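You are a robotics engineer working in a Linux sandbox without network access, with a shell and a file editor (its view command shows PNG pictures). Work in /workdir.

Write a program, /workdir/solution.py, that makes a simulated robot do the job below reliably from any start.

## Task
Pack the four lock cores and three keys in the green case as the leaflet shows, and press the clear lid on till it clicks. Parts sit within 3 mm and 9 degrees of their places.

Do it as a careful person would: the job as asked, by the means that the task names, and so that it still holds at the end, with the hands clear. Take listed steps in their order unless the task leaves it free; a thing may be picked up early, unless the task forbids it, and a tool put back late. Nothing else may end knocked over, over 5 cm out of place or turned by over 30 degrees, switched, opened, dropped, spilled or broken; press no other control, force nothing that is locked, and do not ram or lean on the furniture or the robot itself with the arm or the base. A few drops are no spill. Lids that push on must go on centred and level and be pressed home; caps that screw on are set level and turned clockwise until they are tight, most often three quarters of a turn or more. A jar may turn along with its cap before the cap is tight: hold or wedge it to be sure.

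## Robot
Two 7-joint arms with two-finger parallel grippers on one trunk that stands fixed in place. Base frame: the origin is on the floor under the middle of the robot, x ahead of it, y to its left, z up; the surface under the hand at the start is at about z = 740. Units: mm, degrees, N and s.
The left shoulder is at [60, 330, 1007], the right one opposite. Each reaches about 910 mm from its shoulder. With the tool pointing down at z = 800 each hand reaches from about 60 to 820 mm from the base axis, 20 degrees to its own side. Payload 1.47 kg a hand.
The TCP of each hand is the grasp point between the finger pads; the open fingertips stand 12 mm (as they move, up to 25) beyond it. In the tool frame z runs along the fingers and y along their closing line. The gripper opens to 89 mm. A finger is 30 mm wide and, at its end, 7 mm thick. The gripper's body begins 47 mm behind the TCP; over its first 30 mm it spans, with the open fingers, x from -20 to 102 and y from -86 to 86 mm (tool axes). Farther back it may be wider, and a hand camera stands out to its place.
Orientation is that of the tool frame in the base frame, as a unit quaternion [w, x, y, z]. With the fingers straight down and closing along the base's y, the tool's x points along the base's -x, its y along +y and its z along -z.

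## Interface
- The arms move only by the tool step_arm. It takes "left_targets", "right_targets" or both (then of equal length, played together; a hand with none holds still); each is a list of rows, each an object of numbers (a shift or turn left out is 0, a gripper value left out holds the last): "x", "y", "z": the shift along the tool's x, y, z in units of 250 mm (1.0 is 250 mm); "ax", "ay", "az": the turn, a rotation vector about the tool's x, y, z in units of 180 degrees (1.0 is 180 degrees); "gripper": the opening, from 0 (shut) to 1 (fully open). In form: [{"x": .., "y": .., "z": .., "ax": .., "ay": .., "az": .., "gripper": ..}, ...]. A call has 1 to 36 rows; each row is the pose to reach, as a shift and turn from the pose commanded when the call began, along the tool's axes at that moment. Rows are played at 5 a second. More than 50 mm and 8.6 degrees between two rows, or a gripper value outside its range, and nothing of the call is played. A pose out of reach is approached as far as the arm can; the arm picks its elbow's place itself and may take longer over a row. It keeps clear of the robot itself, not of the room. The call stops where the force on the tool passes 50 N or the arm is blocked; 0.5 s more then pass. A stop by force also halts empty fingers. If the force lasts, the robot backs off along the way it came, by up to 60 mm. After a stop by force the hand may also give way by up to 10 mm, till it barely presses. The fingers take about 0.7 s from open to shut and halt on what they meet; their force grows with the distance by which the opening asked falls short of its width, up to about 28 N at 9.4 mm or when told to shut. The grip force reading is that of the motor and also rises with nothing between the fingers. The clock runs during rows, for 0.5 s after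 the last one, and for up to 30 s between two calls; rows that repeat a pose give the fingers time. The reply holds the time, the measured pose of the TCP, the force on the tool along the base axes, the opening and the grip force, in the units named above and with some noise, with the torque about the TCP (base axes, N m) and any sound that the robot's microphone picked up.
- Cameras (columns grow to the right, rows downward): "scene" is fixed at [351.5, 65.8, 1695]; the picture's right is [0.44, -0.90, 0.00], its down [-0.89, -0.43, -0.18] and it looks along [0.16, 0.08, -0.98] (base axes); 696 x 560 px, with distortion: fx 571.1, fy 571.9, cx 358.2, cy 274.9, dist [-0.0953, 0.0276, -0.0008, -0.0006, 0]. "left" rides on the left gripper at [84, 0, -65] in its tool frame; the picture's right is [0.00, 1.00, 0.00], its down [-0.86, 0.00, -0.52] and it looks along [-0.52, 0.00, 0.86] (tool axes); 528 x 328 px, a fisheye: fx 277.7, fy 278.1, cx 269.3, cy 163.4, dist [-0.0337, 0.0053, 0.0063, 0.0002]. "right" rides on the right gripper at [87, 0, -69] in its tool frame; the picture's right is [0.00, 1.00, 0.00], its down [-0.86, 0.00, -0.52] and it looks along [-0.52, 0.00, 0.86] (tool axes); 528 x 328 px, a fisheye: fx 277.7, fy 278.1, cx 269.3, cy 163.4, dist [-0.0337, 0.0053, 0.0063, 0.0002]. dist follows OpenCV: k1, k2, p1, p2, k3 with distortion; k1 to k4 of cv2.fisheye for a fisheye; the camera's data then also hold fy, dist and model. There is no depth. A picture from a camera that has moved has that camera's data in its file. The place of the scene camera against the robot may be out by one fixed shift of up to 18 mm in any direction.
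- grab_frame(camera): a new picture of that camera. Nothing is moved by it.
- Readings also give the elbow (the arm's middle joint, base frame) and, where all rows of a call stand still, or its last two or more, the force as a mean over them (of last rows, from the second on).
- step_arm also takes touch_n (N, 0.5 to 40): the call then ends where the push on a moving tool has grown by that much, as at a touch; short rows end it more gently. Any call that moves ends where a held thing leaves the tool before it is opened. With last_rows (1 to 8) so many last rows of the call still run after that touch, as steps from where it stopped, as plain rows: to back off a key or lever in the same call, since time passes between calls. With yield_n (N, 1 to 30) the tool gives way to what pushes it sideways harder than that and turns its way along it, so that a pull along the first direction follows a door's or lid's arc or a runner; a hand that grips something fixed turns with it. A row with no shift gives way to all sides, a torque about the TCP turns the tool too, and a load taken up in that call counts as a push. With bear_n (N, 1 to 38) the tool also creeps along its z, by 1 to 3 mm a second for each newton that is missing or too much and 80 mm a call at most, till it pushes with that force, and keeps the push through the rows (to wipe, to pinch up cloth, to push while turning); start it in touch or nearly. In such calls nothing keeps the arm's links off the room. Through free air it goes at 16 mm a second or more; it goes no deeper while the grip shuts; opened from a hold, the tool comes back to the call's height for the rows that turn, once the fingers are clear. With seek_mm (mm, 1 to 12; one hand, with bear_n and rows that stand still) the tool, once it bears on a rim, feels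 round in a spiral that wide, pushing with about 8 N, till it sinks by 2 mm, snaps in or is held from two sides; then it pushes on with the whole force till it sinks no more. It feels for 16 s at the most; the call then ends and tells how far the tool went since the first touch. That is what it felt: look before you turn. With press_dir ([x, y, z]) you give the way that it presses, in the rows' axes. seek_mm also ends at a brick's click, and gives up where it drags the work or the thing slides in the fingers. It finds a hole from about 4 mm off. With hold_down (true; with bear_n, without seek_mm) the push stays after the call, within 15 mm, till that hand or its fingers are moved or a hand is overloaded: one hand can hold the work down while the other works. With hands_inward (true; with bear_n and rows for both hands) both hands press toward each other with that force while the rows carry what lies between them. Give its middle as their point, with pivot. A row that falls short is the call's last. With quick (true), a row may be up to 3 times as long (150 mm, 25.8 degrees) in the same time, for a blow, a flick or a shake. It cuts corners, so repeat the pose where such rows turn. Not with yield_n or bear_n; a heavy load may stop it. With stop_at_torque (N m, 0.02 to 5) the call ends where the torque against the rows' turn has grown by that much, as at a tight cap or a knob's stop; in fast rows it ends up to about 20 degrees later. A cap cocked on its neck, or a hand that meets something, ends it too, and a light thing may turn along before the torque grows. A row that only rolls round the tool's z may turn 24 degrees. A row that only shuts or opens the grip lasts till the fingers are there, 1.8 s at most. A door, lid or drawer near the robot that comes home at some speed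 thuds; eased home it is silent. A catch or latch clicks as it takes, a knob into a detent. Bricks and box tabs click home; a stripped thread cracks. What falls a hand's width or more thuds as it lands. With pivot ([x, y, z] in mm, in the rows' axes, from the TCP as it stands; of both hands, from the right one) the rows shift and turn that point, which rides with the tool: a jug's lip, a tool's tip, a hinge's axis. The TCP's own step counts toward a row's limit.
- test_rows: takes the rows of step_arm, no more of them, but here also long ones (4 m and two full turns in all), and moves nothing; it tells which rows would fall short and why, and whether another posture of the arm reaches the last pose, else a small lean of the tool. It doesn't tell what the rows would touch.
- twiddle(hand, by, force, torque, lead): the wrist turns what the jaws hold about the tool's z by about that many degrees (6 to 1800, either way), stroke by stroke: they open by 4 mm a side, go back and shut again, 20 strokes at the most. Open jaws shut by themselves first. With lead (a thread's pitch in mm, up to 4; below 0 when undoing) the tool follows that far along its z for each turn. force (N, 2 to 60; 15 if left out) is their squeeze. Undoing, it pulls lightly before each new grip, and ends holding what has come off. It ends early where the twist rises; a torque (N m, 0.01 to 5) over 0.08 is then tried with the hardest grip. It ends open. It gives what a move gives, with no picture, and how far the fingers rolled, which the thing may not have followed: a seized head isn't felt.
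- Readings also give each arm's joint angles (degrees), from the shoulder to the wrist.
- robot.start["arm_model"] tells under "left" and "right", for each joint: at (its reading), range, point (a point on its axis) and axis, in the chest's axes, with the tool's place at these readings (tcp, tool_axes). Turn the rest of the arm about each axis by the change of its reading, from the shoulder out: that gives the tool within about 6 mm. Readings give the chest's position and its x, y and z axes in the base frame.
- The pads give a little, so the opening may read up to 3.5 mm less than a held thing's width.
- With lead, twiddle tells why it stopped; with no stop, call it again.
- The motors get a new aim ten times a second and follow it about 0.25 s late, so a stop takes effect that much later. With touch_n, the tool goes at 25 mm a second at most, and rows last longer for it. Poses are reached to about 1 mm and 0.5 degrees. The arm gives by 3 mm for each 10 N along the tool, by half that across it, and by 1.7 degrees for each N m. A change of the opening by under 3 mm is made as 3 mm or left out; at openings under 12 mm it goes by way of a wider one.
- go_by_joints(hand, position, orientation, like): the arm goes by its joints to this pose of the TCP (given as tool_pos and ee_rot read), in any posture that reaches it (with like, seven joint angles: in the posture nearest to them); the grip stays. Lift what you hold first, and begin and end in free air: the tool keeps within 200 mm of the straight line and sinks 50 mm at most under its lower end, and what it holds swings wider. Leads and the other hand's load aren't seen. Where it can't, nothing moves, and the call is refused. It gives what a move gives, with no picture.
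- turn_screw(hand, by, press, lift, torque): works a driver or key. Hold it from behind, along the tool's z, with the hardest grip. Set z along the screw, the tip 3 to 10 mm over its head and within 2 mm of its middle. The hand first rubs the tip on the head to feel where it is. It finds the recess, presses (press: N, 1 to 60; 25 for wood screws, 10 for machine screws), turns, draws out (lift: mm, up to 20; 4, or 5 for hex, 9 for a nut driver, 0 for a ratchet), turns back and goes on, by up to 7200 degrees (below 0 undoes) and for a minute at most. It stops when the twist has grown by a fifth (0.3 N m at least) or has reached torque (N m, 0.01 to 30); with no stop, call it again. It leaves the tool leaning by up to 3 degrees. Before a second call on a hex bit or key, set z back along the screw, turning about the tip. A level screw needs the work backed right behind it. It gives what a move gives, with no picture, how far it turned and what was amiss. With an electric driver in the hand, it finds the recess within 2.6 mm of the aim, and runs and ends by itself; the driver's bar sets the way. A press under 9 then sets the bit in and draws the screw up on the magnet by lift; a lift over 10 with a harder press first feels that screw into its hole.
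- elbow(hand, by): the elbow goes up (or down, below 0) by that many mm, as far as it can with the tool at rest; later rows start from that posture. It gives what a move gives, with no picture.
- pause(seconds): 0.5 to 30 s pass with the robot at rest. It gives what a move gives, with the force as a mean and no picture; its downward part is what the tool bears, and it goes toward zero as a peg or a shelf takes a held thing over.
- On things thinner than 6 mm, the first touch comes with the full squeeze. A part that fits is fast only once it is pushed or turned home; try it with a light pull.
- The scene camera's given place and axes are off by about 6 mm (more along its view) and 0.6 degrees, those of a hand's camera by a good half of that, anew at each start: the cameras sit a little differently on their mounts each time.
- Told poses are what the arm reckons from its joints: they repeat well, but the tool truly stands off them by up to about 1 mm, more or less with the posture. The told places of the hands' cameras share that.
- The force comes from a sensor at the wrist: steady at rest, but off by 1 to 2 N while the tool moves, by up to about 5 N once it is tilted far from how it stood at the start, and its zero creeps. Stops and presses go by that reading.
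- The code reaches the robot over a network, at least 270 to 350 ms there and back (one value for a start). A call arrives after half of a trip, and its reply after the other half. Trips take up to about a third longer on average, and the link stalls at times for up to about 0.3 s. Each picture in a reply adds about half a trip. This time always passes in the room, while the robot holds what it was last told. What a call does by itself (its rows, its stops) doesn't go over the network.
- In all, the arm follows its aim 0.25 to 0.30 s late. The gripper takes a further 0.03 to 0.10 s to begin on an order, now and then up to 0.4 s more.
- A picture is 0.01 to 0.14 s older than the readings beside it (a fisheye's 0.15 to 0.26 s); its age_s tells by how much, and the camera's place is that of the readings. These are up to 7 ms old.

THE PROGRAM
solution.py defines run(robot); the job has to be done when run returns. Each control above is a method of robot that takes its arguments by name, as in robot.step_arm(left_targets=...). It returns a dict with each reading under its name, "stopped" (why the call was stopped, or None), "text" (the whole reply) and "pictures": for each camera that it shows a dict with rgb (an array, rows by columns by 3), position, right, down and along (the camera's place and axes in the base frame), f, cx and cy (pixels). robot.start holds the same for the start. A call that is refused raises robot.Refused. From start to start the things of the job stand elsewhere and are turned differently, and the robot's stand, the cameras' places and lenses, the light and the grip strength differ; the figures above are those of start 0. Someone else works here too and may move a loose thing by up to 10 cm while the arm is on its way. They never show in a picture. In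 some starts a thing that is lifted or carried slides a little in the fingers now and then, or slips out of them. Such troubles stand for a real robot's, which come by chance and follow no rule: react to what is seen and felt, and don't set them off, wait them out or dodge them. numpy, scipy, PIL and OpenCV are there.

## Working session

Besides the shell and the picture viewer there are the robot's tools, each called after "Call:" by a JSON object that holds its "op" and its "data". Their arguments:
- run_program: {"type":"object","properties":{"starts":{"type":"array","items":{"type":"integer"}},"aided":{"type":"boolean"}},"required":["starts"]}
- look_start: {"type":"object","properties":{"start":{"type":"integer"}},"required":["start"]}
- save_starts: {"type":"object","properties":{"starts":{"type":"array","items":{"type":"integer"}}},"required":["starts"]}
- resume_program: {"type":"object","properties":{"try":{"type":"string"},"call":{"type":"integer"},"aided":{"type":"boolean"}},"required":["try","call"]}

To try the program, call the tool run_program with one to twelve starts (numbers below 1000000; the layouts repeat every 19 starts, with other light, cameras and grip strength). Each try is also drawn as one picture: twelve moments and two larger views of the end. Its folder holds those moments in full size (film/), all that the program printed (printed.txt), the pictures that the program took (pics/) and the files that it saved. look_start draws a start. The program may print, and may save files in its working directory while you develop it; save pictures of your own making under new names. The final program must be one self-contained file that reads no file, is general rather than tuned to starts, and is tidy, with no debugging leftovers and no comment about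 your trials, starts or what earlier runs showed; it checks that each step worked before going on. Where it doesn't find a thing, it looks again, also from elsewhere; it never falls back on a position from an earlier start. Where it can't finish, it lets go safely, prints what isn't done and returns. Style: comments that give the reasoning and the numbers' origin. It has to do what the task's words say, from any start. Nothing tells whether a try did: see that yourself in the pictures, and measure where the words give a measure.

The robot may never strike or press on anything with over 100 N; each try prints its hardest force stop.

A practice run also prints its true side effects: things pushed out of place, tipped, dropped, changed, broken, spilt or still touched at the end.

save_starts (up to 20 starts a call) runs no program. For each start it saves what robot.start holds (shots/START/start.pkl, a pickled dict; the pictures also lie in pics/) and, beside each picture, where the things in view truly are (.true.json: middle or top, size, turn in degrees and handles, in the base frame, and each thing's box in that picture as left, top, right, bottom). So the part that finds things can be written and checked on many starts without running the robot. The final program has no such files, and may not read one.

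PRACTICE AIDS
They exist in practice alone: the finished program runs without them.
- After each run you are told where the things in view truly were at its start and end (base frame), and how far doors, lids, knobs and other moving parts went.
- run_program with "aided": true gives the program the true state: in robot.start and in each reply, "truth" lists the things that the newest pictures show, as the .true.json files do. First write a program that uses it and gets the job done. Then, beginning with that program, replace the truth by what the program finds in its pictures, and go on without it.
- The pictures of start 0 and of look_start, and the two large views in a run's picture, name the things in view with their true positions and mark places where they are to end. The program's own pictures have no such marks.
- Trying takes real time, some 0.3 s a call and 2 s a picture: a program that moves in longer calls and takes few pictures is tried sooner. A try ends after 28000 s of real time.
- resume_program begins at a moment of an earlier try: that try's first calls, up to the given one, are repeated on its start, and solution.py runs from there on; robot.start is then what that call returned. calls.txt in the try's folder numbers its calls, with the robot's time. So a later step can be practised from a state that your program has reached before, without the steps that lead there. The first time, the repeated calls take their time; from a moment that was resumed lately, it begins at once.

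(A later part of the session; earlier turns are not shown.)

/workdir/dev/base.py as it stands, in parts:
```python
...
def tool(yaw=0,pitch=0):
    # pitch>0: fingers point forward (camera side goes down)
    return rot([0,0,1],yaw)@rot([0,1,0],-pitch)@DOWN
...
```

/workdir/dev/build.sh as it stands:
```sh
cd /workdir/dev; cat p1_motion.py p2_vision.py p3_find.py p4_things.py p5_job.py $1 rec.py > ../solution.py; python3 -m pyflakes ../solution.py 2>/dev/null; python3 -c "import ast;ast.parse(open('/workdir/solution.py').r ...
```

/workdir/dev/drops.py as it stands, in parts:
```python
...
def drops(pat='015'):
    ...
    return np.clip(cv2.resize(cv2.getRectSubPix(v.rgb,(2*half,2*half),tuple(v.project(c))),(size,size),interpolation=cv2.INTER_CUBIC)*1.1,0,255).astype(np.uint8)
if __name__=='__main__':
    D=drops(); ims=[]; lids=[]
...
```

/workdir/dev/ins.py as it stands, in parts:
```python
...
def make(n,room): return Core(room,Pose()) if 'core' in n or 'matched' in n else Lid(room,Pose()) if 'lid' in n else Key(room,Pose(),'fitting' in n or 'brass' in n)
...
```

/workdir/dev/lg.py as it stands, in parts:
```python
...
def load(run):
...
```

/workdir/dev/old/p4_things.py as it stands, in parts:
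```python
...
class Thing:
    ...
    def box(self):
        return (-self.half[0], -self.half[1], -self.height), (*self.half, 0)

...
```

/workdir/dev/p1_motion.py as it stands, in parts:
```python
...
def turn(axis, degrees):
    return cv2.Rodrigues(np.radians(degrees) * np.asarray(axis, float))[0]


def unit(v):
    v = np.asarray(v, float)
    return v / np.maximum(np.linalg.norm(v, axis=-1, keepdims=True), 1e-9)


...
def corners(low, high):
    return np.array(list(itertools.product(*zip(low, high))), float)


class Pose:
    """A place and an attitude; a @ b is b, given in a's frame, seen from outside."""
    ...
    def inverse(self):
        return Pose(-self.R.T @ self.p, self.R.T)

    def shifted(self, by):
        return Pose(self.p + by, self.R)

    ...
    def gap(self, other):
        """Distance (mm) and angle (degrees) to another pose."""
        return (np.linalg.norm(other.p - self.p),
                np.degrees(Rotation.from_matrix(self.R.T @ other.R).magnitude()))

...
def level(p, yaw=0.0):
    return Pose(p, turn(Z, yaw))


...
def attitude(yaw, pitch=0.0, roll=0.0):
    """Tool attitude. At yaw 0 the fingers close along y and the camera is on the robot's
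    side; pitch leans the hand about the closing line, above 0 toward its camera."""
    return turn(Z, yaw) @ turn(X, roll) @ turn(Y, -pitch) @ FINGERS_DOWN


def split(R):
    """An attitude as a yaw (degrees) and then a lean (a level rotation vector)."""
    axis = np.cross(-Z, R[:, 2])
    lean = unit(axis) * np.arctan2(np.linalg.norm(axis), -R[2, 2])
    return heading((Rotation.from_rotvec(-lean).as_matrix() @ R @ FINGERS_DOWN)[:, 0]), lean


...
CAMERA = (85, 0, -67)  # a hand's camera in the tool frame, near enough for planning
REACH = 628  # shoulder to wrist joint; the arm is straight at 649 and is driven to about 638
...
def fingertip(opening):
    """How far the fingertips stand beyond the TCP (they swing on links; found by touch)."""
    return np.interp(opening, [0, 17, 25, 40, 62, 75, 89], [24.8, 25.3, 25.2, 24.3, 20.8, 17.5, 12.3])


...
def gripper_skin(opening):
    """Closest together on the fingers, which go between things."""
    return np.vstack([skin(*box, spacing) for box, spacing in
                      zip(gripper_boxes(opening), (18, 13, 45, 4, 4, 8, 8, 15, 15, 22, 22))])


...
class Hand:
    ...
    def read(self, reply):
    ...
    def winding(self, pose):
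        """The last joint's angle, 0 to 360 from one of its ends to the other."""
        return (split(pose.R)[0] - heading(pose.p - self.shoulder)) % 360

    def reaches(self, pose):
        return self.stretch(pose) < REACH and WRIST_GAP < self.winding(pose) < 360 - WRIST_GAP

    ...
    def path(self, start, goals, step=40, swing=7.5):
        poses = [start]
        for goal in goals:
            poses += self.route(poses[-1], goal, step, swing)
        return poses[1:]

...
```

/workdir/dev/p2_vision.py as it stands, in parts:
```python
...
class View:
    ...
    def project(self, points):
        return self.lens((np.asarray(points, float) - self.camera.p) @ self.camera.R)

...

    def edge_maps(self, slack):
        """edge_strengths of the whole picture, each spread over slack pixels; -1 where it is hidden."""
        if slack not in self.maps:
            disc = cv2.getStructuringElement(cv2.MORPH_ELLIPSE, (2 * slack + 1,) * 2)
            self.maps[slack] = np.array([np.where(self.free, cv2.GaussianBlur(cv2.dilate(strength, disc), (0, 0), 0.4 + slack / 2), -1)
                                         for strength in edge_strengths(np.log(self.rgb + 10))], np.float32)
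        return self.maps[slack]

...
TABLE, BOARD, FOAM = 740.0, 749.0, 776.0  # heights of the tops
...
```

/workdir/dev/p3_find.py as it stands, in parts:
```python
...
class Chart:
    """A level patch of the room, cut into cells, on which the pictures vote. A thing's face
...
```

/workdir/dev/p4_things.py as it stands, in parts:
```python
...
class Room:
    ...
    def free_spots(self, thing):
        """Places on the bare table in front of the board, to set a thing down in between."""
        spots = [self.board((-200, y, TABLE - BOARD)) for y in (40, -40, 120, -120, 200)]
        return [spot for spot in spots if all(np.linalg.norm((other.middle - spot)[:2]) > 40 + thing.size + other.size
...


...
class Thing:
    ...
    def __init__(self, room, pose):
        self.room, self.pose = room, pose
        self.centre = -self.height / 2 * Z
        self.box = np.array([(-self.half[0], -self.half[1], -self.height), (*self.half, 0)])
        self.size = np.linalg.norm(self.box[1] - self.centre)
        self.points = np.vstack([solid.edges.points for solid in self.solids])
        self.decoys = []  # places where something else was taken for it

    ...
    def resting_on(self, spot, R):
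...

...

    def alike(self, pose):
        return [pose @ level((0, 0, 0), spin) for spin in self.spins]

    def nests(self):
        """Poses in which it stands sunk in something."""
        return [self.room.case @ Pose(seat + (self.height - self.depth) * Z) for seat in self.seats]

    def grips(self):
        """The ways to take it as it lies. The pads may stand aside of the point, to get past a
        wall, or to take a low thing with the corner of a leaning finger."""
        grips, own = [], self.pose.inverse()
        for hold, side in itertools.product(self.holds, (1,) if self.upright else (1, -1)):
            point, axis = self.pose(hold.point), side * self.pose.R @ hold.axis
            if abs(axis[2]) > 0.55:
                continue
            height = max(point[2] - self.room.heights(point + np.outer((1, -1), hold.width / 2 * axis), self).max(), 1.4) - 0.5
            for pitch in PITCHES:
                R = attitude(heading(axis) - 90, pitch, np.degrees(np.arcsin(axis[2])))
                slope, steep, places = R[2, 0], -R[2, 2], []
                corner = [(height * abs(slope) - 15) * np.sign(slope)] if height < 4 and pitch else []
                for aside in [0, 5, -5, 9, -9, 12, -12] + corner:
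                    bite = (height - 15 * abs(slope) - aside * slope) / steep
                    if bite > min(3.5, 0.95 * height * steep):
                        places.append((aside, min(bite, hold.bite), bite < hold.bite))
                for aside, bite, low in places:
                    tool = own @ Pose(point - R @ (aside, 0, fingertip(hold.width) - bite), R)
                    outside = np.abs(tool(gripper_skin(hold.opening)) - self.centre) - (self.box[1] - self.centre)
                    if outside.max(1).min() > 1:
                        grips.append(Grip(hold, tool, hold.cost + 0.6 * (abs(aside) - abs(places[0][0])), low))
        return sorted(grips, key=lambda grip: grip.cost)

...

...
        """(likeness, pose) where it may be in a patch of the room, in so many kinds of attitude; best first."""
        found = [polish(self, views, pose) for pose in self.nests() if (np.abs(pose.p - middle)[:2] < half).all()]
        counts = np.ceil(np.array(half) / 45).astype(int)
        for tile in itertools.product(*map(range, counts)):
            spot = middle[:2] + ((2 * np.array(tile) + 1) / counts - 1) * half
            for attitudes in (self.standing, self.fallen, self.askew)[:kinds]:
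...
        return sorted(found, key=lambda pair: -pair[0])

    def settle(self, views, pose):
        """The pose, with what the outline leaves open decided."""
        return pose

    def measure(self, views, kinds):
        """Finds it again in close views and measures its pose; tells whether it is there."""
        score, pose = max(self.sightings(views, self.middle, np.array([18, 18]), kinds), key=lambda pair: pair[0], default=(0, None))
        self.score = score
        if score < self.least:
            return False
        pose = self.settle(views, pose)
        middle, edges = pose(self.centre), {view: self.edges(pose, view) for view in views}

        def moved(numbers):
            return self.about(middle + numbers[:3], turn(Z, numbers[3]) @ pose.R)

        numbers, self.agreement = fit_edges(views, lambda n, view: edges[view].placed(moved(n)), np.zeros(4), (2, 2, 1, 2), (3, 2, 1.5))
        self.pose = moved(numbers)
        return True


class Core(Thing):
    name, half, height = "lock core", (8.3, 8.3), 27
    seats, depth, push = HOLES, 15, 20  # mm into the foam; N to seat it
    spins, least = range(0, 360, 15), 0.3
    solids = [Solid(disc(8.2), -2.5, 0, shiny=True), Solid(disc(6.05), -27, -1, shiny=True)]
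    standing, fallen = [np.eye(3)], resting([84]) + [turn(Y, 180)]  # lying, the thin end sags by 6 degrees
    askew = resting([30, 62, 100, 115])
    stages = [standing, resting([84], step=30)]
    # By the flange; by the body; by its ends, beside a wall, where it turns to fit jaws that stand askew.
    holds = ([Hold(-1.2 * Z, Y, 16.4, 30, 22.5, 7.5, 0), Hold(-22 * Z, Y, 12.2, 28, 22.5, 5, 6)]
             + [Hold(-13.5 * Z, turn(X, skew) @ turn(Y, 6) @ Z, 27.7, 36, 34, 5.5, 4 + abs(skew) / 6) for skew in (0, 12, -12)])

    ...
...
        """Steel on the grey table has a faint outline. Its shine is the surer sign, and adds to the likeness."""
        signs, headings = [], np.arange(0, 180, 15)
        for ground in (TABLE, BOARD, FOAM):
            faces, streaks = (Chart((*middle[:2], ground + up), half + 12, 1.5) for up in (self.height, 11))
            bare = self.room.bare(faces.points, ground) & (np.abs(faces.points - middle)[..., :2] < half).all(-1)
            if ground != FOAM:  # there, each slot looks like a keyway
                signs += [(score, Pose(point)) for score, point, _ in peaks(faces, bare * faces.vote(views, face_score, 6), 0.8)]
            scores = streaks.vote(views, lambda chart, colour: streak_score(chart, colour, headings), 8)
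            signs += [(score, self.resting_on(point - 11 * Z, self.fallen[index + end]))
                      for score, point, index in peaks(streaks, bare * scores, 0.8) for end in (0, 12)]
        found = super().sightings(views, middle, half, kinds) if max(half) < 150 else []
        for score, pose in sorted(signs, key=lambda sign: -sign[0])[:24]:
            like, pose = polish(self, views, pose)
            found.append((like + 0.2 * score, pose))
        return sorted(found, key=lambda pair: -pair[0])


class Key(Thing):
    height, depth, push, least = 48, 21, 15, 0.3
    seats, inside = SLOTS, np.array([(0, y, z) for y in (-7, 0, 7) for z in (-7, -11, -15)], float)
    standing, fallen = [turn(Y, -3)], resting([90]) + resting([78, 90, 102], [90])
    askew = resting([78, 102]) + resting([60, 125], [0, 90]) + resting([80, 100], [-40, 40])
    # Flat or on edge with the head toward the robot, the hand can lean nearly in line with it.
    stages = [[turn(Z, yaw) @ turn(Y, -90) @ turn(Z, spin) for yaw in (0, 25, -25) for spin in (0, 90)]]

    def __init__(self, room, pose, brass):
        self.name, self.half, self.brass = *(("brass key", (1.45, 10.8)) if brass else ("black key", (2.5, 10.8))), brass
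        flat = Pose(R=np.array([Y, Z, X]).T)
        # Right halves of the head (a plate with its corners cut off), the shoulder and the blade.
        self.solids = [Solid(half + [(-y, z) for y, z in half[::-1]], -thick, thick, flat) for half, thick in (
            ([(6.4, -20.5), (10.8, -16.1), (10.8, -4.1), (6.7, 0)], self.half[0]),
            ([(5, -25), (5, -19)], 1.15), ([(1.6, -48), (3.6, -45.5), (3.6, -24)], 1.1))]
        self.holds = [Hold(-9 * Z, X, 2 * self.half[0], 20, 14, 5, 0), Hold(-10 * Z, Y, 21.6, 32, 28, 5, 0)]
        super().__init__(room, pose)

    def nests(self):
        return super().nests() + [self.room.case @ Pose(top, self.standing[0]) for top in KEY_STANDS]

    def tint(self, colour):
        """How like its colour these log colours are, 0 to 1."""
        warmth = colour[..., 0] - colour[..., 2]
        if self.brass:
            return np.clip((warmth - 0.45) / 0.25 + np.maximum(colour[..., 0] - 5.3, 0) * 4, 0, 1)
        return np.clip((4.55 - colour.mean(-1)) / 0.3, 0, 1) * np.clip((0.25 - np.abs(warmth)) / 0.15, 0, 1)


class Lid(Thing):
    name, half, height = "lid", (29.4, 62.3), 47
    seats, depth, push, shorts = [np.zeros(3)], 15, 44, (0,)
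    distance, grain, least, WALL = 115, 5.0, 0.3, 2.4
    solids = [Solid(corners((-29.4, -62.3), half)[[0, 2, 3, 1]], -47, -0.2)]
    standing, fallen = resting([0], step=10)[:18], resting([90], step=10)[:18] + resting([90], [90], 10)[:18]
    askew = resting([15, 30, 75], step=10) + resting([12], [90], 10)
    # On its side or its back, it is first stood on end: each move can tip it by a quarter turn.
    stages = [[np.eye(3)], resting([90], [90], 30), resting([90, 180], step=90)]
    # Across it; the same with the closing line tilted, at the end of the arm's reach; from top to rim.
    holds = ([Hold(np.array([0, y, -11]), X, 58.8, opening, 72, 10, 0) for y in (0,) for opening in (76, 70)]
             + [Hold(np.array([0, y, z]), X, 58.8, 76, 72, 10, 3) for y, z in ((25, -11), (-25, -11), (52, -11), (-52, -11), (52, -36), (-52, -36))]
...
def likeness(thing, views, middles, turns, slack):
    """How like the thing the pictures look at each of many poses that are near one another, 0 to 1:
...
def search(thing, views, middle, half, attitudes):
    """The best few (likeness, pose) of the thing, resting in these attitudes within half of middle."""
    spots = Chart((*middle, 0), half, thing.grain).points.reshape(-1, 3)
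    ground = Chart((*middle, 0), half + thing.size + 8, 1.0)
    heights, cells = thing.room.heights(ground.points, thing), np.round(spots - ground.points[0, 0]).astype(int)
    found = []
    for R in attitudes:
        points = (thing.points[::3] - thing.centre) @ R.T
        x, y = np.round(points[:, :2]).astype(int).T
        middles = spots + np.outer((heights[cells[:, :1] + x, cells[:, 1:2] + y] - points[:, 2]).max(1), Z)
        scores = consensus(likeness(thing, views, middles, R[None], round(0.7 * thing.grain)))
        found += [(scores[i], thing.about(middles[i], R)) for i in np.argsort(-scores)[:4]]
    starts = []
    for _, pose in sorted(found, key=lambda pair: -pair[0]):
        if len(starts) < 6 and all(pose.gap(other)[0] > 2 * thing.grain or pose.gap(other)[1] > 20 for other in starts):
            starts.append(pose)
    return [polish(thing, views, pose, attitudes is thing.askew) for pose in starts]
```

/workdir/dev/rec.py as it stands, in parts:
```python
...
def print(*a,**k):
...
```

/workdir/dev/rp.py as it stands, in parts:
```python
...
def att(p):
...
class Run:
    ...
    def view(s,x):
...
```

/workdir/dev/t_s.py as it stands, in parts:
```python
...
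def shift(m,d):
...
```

View /workdir/v/a.png

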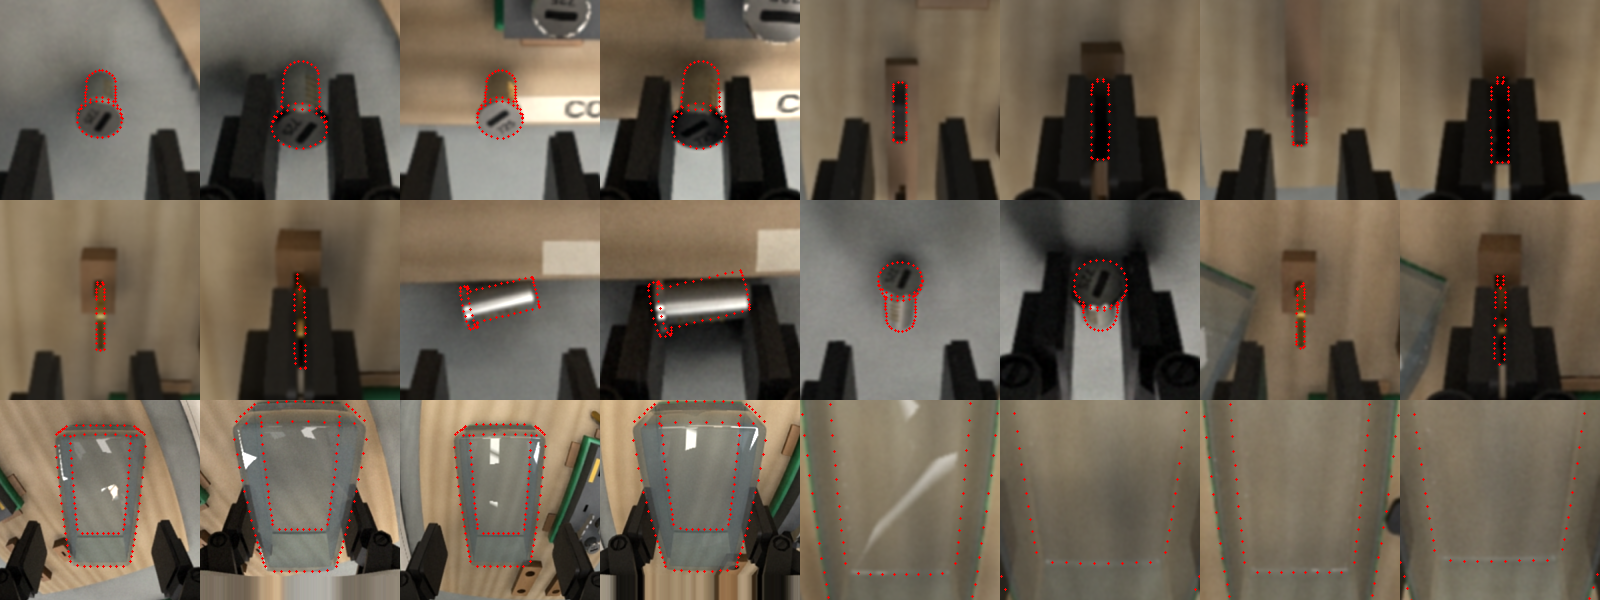

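```bash
cd /workdir/dev; python3 - <<'E'
s=open('p4_things.py').read()
s=s.replace('''                    outside = np.abs(tool(gripper_skin(hold.opening)) - self.centre) - (self.box[1] - self.centre)
                    if outside.max(1).min() > 1:
''','''                    swept = tool(gripper_skin(hold.opening)) + np.outer((0, 10, 20), own.R[:, 2])[:, None]
                    if (np.abs(swept - self.centre) - (self.box[1] - self.centre)).max(-1).min() > 1:
''')
s=s.replace('''    def sightings(self, views, middle, half, kinds):
        """(likeness, pose) where it may be in a patch of the room, in so many kinds of attitude; best first."""
        found =''','''    def matches(self, views, middle, half, kinds):
        """(likeness, pose) where it may be in a patch of the room, in so many kinds of attitude."""
        found =''')
s=s.replace('''                found += search(self, views, spot, half / counts, attitudes)
        return sorted(found, key=lambda pair: -pair[0])
''','''                found += search(self, views, spot, half / counts, attitudes)
        return found

    def taken(self, places):
        """Which of these places for its middle belong to another thing of its kind."""
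        others = [other.middle for other in self.room.things
                  if other is not self and type(other) is type(self) and not other.lost]
        return (np.linalg.norm((places[:, None] - np.reshape(others, (-1, 3)))[..., :2], axis=2) < 11).any(1)

    def sightings(self, views, middle, half, kinds):
        """The best match at each place, best first. Each failure at a place tells against it."""
        found, distinct = [], []
        for score, pose in self.matches(views, middle, np.array(half), kinds):
            if not self.taken(pose(self.centre)[None])[0]:
                failures = sum(np.linalg.norm(pose(self.centre) - place) < 11 for place in self.failures)
                found.append((score - 0.06 * failures, pose))
        for score, pose in sorted(found, key=lambda pair: -pair[0]):
            if all(np.linalg.norm(pose(self.centre) - other(self.centre)) > 18 for _, other in distinct):
                distinct.append((score, pose))
        return distinct
''')
s=s.replace('''        self.decoys = []  # places where something else was taken for it''','''        self.failures = []  # where it was thought to be when a look or a grip did not find it''')
s=s.replace('''max(self.sightings(views, self.middle, np.array([18, 18]), kinds), key=lambda pair: pair[0], default=(0, None))''','''next(iter(self.sightings(views, self.middle, (18, 18), kinds)), (0, None))''')
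s=s.replace('''    def sightings(self, views, middle, half, kinds):
        """Steel''','''    def matches(self, views, middle, half, kinds):
        """Steel''').replace("super().sightings(views","super().matches(views").replace('''            found.append((like + 0.2 * score, pose))
        return sorted(found, key=lambda pair: -pair[0])''','''            found.append((like + 0.2 * score, pose))
        return found''')
s=s.replace("spins, least = range(0, 360, 15), 0.3","spins, least = range(0, 360, 15), 0.55").replace("48, 21, 15, 0.3","48, 21, 15, 0.52").replace("115, 5.0, 0.3, 2.4","115, 5.0, 0.5, 2.4")
s=s.replace('''    spots = Chart((*middle, 0), half, thing.grain).points.reshape(-1, 3)
''','''    spots = Chart((*middle, 0), half, thing.grain).points.reshape(-1, 3)
    spots = spots[~thing.taken(spots)]
    views = [view for view in views if view.covers(np.r_[middle, BOARD])]
    if not views or not len(spots):
        return []
''')
s=s.replace('''    def settle(self, views, pose):
        """The pose, with what''','''    def shows_in(self, view):
        """False if the picture shows that it is gone from its pose."""
        return not likeness(self, [view], self.middle[None], self.pose.R[None], 2)[0, 0] < 0.66

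    def settle(self, views, pose):
        """The pose, with what''')
open('p4_things.py','w').write(s)
s=open('p2_vision.py').read()
s=s.replace('''    def edge_maps(self, slack):''','''    def covers(self, point):
        """Whether the point is within the picture's frame and seen steeply enough to be of use."""
        return (unit(self.camera.p - point)[2] > 0.55 and (point - self.camera.p) @ self.camera.R[:, 2] > 0
                and (np.abs(self.project(point) - self.middle) < self.middle).all())

    def edge_maps(self, slack):''')
open('p2_vision.py','w').write(s)
E
cat > p5_job.py <<'E'


# ---------------------------------------------------------------- planning

Plan = namedtuple("Plan", "cost hand grip pick place goal final")


def raised(pose, opening, height, load=()):
    """The pose, lifted till the gripper and its load (points in the tool frame) are that high."""
    lowest = pose(np.vstack([gripper_skin(round(opening)), np.reshape(load, (-1, 3))]))[:, 2].min()
    return pose.shifted(max(height - lowest, 0) * Z)


class Planner:
    """Chooses poses and ways that the arms reach and that keep clear of the room."""

    def __init__(self, room, hands):
        self.room, self.hands = room, hands
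        self.rng = np.random.default_rng(0)

    def judge(self, thing):
        """A function that tells how unhandy a pose is for working on this thing: leaning, near
        the arm's limits or near other things. Infinite if it won't do."""
        blocks, cruise = self.room.blocks(thing, graze=2), self.room.cruise

        def cost(hand, pose, opening):
            # Leaning by over 73 degrees, the arm would sweep the table.
            if pose.R[2, 2] > -0.29 or not hand.reaches(pose) or not hand.reaches(raised(pose, opening, cruise)):
                return np.inf
            gaps = self.room.gaps(pose(gripper_skin(round(opening))), blocks)
            if gaps.min() < 2:
                return np.inf
            lean, stretch = np.degrees(np.arccos(min(-pose.R[2, 2], 1))), hand.stretch(pose)
            return (lean / 10 + np.maximum(7 - gaps, 0).sum() + max(stretch - 590, 0) / 20 + max(400 - stretch, 0) / 30
                    + max(abs(hand.winding(pose) - 180) - 130, 0) / 20)

        return cost

    def stages(self, thing, seat):
        """Lists of (pose, cost) to bring the thing to, the best first: its seat, if one is given, then
        places on the table from which it is easier to go on. With each, whether it is the seat."""
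        if seat is not None:
            yield [(pose.shifted(short * Z), short / 3) for short in thing.shorts for pose in thing.alike(seat)], True
        spots = self.room.free_spots(thing)[:3]
        for attitudes in thing.stages:
            poses = [thing.resting_on(spot, R) for spot in spots for R in attitudes]
            yield [(alike, 0) for pose in poses for alike in thing.alike(pose, turning_only=True)], False

    def plans(self, thing, seat, favourite, held=None):
        """Ways to bring the thing on, the best first; held is the grip if the favourite hand has it already.
        After each snag chance has more of a say, so that the same failing way isn't tried again."""
        cost, options = self.judge(thing), []
        starts = thing.alike(thing.pose) if thing.upright else [thing.pose]
        grips = [held] if held else thing.grips()
        picks = functools.lru_cache(maxsize=None)(lambda hand, index: [(0, hand.aim)] if held else [
            (price, pose) for pose in (start @ grips[index].tool for start in starts)
            for price in [cost(hand, pose, grips[index].hold.opening)] if price < np.inf])
        for goals, final in self.stages(thing, seat):
            plans = []
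            for (index, grip), hand in itertools.product(enumerate(grips), [favourite] if held else self.hands):
                if any(plan.cost < grip.cost for plan in plans):
                    break
                if (final and not thing.fit_to_pack(grip)) or not picks(hand, index):
                    continue
                choices, basis = [], grip.cost + (hand is not favourite) + self.rng.uniform(0, 3 * thing.snags)
                for goal, extra in goals:
                    place = goal @ grip.tool
                    extra += basis + cost(hand, place, grip.hold.release)
                    choices += [Plan(price + extra + abs(hand.winding(pick) - hand.winding(place)) / 200, hand, grip,
                                     pick, place, goal, final) for price, pick in picks(hand, index) if extra < np.inf]
                plans += sorted(choices, key=lambda plan: plan.cost)[:2]
            yield from sorted(plans, key=lambda plan: plan.cost)[:10]

    def fingertips_on(self, hand, thing, point, shift=0):
        """The handiest pose, with its cost, that has the shut fingertips on this point of the thing
        and can follow it by shift."""
        cost, yaw, options = self.judge(thing), split(hand.aim.R)[0], []
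        for R in [hand.aim.R] + [attitude(yaw + spin, pitch) for spin in range(0, 360, 30) for pitch in range(-30, 31, 10)]:
            tips = corners((-15, -7, fingertip(0)), (15, 7, fingertip(0))) @ R.T
            pose = Pose(point - tips[tips[:, 2] < tips[:, 2].min() + 0.5].mean(0), R)
            options.append((max(cost(hand, pose, 0), cost(hand, pose.shifted(shift), 0)) + hand.aim.gap(pose)[1] / 15, pose))
        return min(options, key=lambda option: option[0])

    def viewpoints(self, hand, target, like, distance, count):
        """Up to count poses that see the target ahead of the fingers from different sides, the
        first as like the given attitude as can be."""
        outward, found, sights = np.cross(unit((target - hand.shoulder) * [1, 1, 0]), Z), [], []
        blocks, cruise, points = self.room.blocks(), self.room.cruise, gripper_skin(round(hand.opening))
        changes = itertools.product(range(0, 41, 5), range(-180, 180, 20), range(-60, 41, 10))
        for lean, spin, tilt in sorted(changes, key=lambda c: c[0] + abs(c[1]) / 4 + abs(c[2])):
            R = turn(outward, lean) @ turn(Z, spin) @ like @ turn(Y, -tilt)
            pose = Pose(target - R @ (10, 0, distance), R)
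            sight = unit(pose(CAMERA) - target)
            if (R[2, 2] < -0.72 and sight[2] > 0.7 and all(sight @ other < 0.88 for other in sights)
                    and hand.reaches(pose) and hand.reaches(raised(pose, hand.opening, cruise))
                    and self.room.gaps(pose(points), blocks).min() > 12):
                found.append(pose)
                sights.append(sight)
                if len(found) == count:
                    break
        return found

    def ways(self, hand, goal, thing=None, load=()):
        """Lists of poses that lead up, over and down to the goal: straight, higher, or with the
        turn made in the open, in front of the case."""
        points = np.vstack([gripper_skin(round(hand.opening)), np.reshape(load, (-1, 3))])
        blocks, start = self.room.blocks(thing), hand.aim
        a, b = (raised(pose, hand.opening, self.room.cruise, load) for pose in (start, goal))
        least = min(10, *(self.room.gaps(pose(points), blocks).min() - 1 for pose in (a, b)))
        middle = (a.p + b.p) / 2
        detours = [[], [Pose(middle + 50 * Z, a.R), Pose(middle + 50 * Z, b.R)]]
        for ahead, up in ((-60, 30), (-160, 70)):
            spot = [self.room.board.p[0] + ahead, np.clip(middle[1], -150, 150), max(a.p[2], b.p[2]) + up]
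            detours.append([Pose(spot, a.R), Pose(spot, b.R)])
        for detour in detours:
            if all(hand.stretch(pose) < REACH + 6 and self.room.gaps(pose(points), blocks).min() > least
                   for pose in hand.path(a, detour + [b], 25)):
                yield [pose for pose in [a] + detour + [b] if min(pose.gap(start)[0], pose.gap(goal)[0]) > 1] + [goal]
E
python3 - <<'E'
s=open('/workdir/dev/p4_things.py').read()
s=s.replace('''    def alike(self, pose):
        return [pose @ level((0, 0, 0), spin) for spin in self.spins]
''','''    def alike(self, pose):
        """Poses in which it would look the same; a round thing that lies is not rolled."""
        return [pose @ level((0, 0, 0), spin) for spin in (self.spins if pose.R[2, 2] > 0.997 else (0, 180))]

    def fit_to_pack(self, grip):
        """Whether this grip holds it truly enough to bring it into its seat."""
        return grip.hold.cost == 0 and self.upright
''')
s=s.replace('''    def nests(self):
        return super().nests() +''','''    def fit_to_pack(self, grip):
        """It won't stand on the table, so it has to go in from wherever it lies level."""
        return self.upright or abs(self.pose.R[2, 2]) < 0.25

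    def nests(self):
        return super().nests() +''')
open('/workdir/dev/p4_things.py','w').write(s)
s=open('/workdir/dev/p5_job.py').read()
s=s.replace("thing.alike(pose, turning_only=True)","thing.alike(pose)").replace("cost, options = self.judge(thing), []\n        starts","cost = self.judge(thing)\n        starts")
open('/workdir/dev/p5_job.py','w').write(s)
E
cat > t_16.py <<'E'
from ins import *
D=drops(); P={**pickle.load(open('poses0.pkl','rb')),**pickle.load(open('poses1.pkl','rb'))}
def simulate(room,H,t,seat):
    pl=Planner(room,H); out=[]
    for k in range(4):
        plan=next(pl.plans(t,seat,H[0]),None)
        if plan is None: out.append('NONE'); break
        g=plan.grip; out.append('%s h%d%s %.0f %s>%s%s'%(plan.hand.side[0],[h is g.hold for h in t.holds].index(True),'L'*g.low,plan.cost,att(plan.pick)[::2],att(plan.place)[::2],' s%d'%round(plan.goal.p[2]-seat.p[2]) if plan.final else ''))
        t.pose=plan.goal
        if plan.final: break
    return ' | '.join(out).replace(', ',',')
def packed(room,t):
    room.things=[t]; t.lost=False
    n={'lock core':2,'black key':5,'brass key':6,'lid':7}[t.name]
    for i in range(n):
        u=make(['core']*4+['black']*2+['brass'] and (['core']*4+['black']*2+['brass'])[i],room); u.pose=u.nests()[i if i<4 else i-4]; u.lost=False; u.packed=True; room.things.append(u)
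    return t.nests()[{'lock core':2,'black key':1,'brass key':2,'lid':0}[t.name]]
if __name__=='__main__':
  for k in sorted(P):
    if k%2!=int(sys.argv[1]): continue
    d=D[k]; r=d['run']; t=make(d['name'],r.room); t.pose=Pose(*P[k]); seat=packed(r.room,t); t0=time.time()
    r.room.leaflet=r.room.board@Pose((175,0,-9))
    rel=r.room.case.inverse()(t.middle).round().astype(int).tolist()
    print(k,d['name'][:3],int(r.room.case.p[0]),rel,int(d['tilt']),simulate(r.room,list(r.hands.values()),t,seat),'%.0fs'%(time.time()-t0))
E
(python3 t_16.py 0 > o1.txt 2>&1 & python3 t_16.py 1 > o2.txt 2>&1; wait); cat o1.txt o2.txt | sort -n
```

```text
                                                                                                                  ~~~^~~~~~
                                                                                                                  ~~~^~~~~~
                                                                   ~~~~~~~~^^^^^^^^^^^^^^^^^^^^^^^^^^^^^^^^^^^^^^
                                                                   ~~~~~~~~^^^^^^^^^^^^^^^^^^^^^^^^^^^^^^^^^^^^^^
    g=plan.grip; out.append('%s h%d%s %.0f %s>%s%s'%(plan.hand.side[0],[h is g.hold for h in t.holds].index(True),'L'*g.low,plan.cost,att(plan.pick)[::2],att(plan.place)[::2],' s%d'%round(plan.goal.p[2]-seat.p[2]) if plan.final else ''))
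    g=plan.grip; out.append('%s h%d%s %.0f %s>%s%s'%(plan.hand.side[0],[h is g.hold for h in t.holds].index(True),'L'*g.low,plan.cost,att(plan.pick)[::2],att(plan.place)[::2],' s%d'%round(plan.goal.p[2]-seat.p[2]) if plan.final else ''))
    print(k,d['name'][:3],int(r.room.case.p[0]),rel,int(d['tilt']),simulate(r.room,list(r.hands.values()),t,seat),'%.0fs'%(time.time()-t0))
    print(k,d['name'][:3],int(r.room.case.p[0]),rel,int(d['tilt']),simulate(r.room,list(r.hands.values()),t,seat),'%.0fs'%(time.time()-t0))
  File "/workdir/dev/t_16.py", line 24, in <module>
  File "/workdir/dev/t_16.py", line 24, in <module>
  File "/workdir/dev/t_16.py", line 8, in simulate
  File "/workdir/dev/t_16.py", line 8, in simulate
Traceback (most recent call last):
Traceback (most recent call last):
TypeError: can't multiply sequence by non-int of type 'numpy.bool'
TypeError: can't multiply sequence by non-int of type 'numpy.bool'
4 fit 590 [4, -76, -21] 82 NONE 0s
8 bla 540 [-52, 11, -24] 90 NONE 0s
```

```bash
cd /workdir/dev; sed -i "s/'L'\*g.low/'L'*int(g.low)/" t_16.py; (python3 t_16.py 0 > o1.txt 2>&1 & python3 t_16.py 1 > o2.txt 2>&1; wait); cat o1.txt o2.txt | sort -n
```

```text
1 mat 590 [-19, -42, 7] 84 r h0L 10 (74,18)>(90,-66) | l h0 1 (-105,0)>(-90,0) s4 5s
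3 bla 590 [15, 24, 10] 90 l h0 24 (82,-65)>(-90,25) s4 0s
4 fit 590 [4, -76, -21] 82 NONE 0s
5 lid 590 [140, 13, 2] 90 l h17 12 (-80,45)>(-90,-45) | l h0 9 (-180,18)>(-90,-72) | l h0 1 (90,0)>(90,0) s0 7s
8 bla 540 [-52, 11, -24] 90 NONE 0s
11 lid 540 [84, 13, 1] 90 l h17 12 (95,-55)>(90,35) | l h0 9 (-180,18)>(-90,-72) | r h0 1 (-90,0)>(-90,0) s0 14s
12 mat 640 [-125, 124, -29] 84 r h0 13 (141,-65)>(120,19) | r h0 3 (-90,0)>(-90,0) s4 4s
14 bla 640 [-48, -161, -24] 90 r h1L 13 (127,6)>(155,6) | l h1L 26 (155,-65)>(0,25) s12 0s
15 lid 640 [72, -3, 2] 90 r h19 13 (88,36)>(120,-54) | l h0 10 (-150,36)>(90,-54) | r h0 2 (90,0)>(90,0) s0 8s
17 mat 639 [-145, -157, -29] 84 r h0L 14 (-173,12)>(165,-72) | r h0 2 (105,0)>(90,0) s4 3s
18 bla 639 [44, 107, -11] 102 NONE 0s
20 fit 639 [19, -94, -18] 75 r h0 18 (90,36)>(-90,-42) s12 0s
21 lid 639 [86, 9, 4] 97 r h15 14 (-96,-64)>(-90,25) | r h0 10 (-180,18)>(-90,-72) | r h0 1 (-90,0)>(-90,0) s0 6s
22 mat 590 [-89, 110, -27] 111 l h0L 13 (19,-45)>(0,39) | l h0 2 (75,0)>(90,0) s4 3s
24 bla 590 [-9, -22, 16] 127 NONE 0s
25 bla 590 [83, 20, -25] 90 r h1L 9 (167,0)>(180,0) | r h1L 28 (-180,-65)>(0,25) s12 0s
26 fit 590 [-3, -75, -23] 88 NONE 0s
27 lid 590 [93, 122, 1] 90 l h18 12 (-132,-55)>(-150,35) | r h0 11 (120,-55)>(-90,35) | l h0 0 (-90,0)>(-90,0) s0 12s
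28 mat 539 [-56, 76, -19] 84 l h0 12 (-150,-65)>(-165,19) | l h0 1 (-105,0)>(-90,0) s4 5s
32 lid 539 [146, 54, -3] 0 l h0 2 (-106,0)>(-90,0) s0 0s
33 lid 539 [130, 51, -4] 0 l h0 1 (-98,0)>(-90,0) s0 0s
34 lid 539 [105, 38, -4] 0 l h0 0 (-98,0)>(-90,0) s0 0s
35 lid 539 [74, 24, -4] 0 l h1 2 (-92,0)>(-90,0) s0 0s
36 lid 539 [116, 18, -3] 180 l h0L 10 (-94,18)>(-90,-72) | r h0 11 (-90,30)>(90,-60) | l h0 0 (90,0)>(90,0) s0 17s
37 lid 539 [62, 6, 0] 177 l h6 16 (91,-44)>(60,44) | l h0 9 (-120,18)>(-90,-72) | r h0 1 (-90,0)>(-90,0) s0 9s
38 mat 539 [-77, 40, -20] 84 l h0L 13 (-93,12)>(-105,-72) | r h0 2 (105,0)>(90,0) s4 6s
39 mat 539 [-52, -82, -19] 84 l h0 13 (121,-55)>(120,29) | l h0 1 (90,0)>(90,0) s4 5s
40 bla 539 [-37, -42, -19] 90 NONE 0s
41 bla 539 [46, 16, -22] 90 NONE 0s
43 lid 539 [112, 5, -2] 180 l h0L 10 (-89,24)>(-120,-66) | l h0 9 (60,-65)>(90,25) | r h0 1 (-90,0)>(-90,0) s0 16s
44 lid 539 [138, 8, 2] 90 l h15 12 (90,-55)>(60,35) | l h0 12 (150,-55)>(90,35) | l h0 0 (90,0)>(90,0) s0 15s
45 lid 540 [204, 97, -8] 90 NONE 0s
49 bla 590 [-70, -77, -24] 90 r h1L 12 (-176,6)>(-25,6) | r h1L 26 (155,-65)>(0,25) s12 0s
50 fit 590 [3, -83, -22] 86 NONE 0s
51 lid 590 [90, -57, -4] 0 r h0 1 (-80,0)>(-90,0) s0 0s
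52 lid 590 [82, -12, 2] 90 l h17 12 (92,-55)>(90,35) | l h0 9 (-180,45)>(90,-45) | l h0 0 (90,0)>(90,0) s0 13s
```

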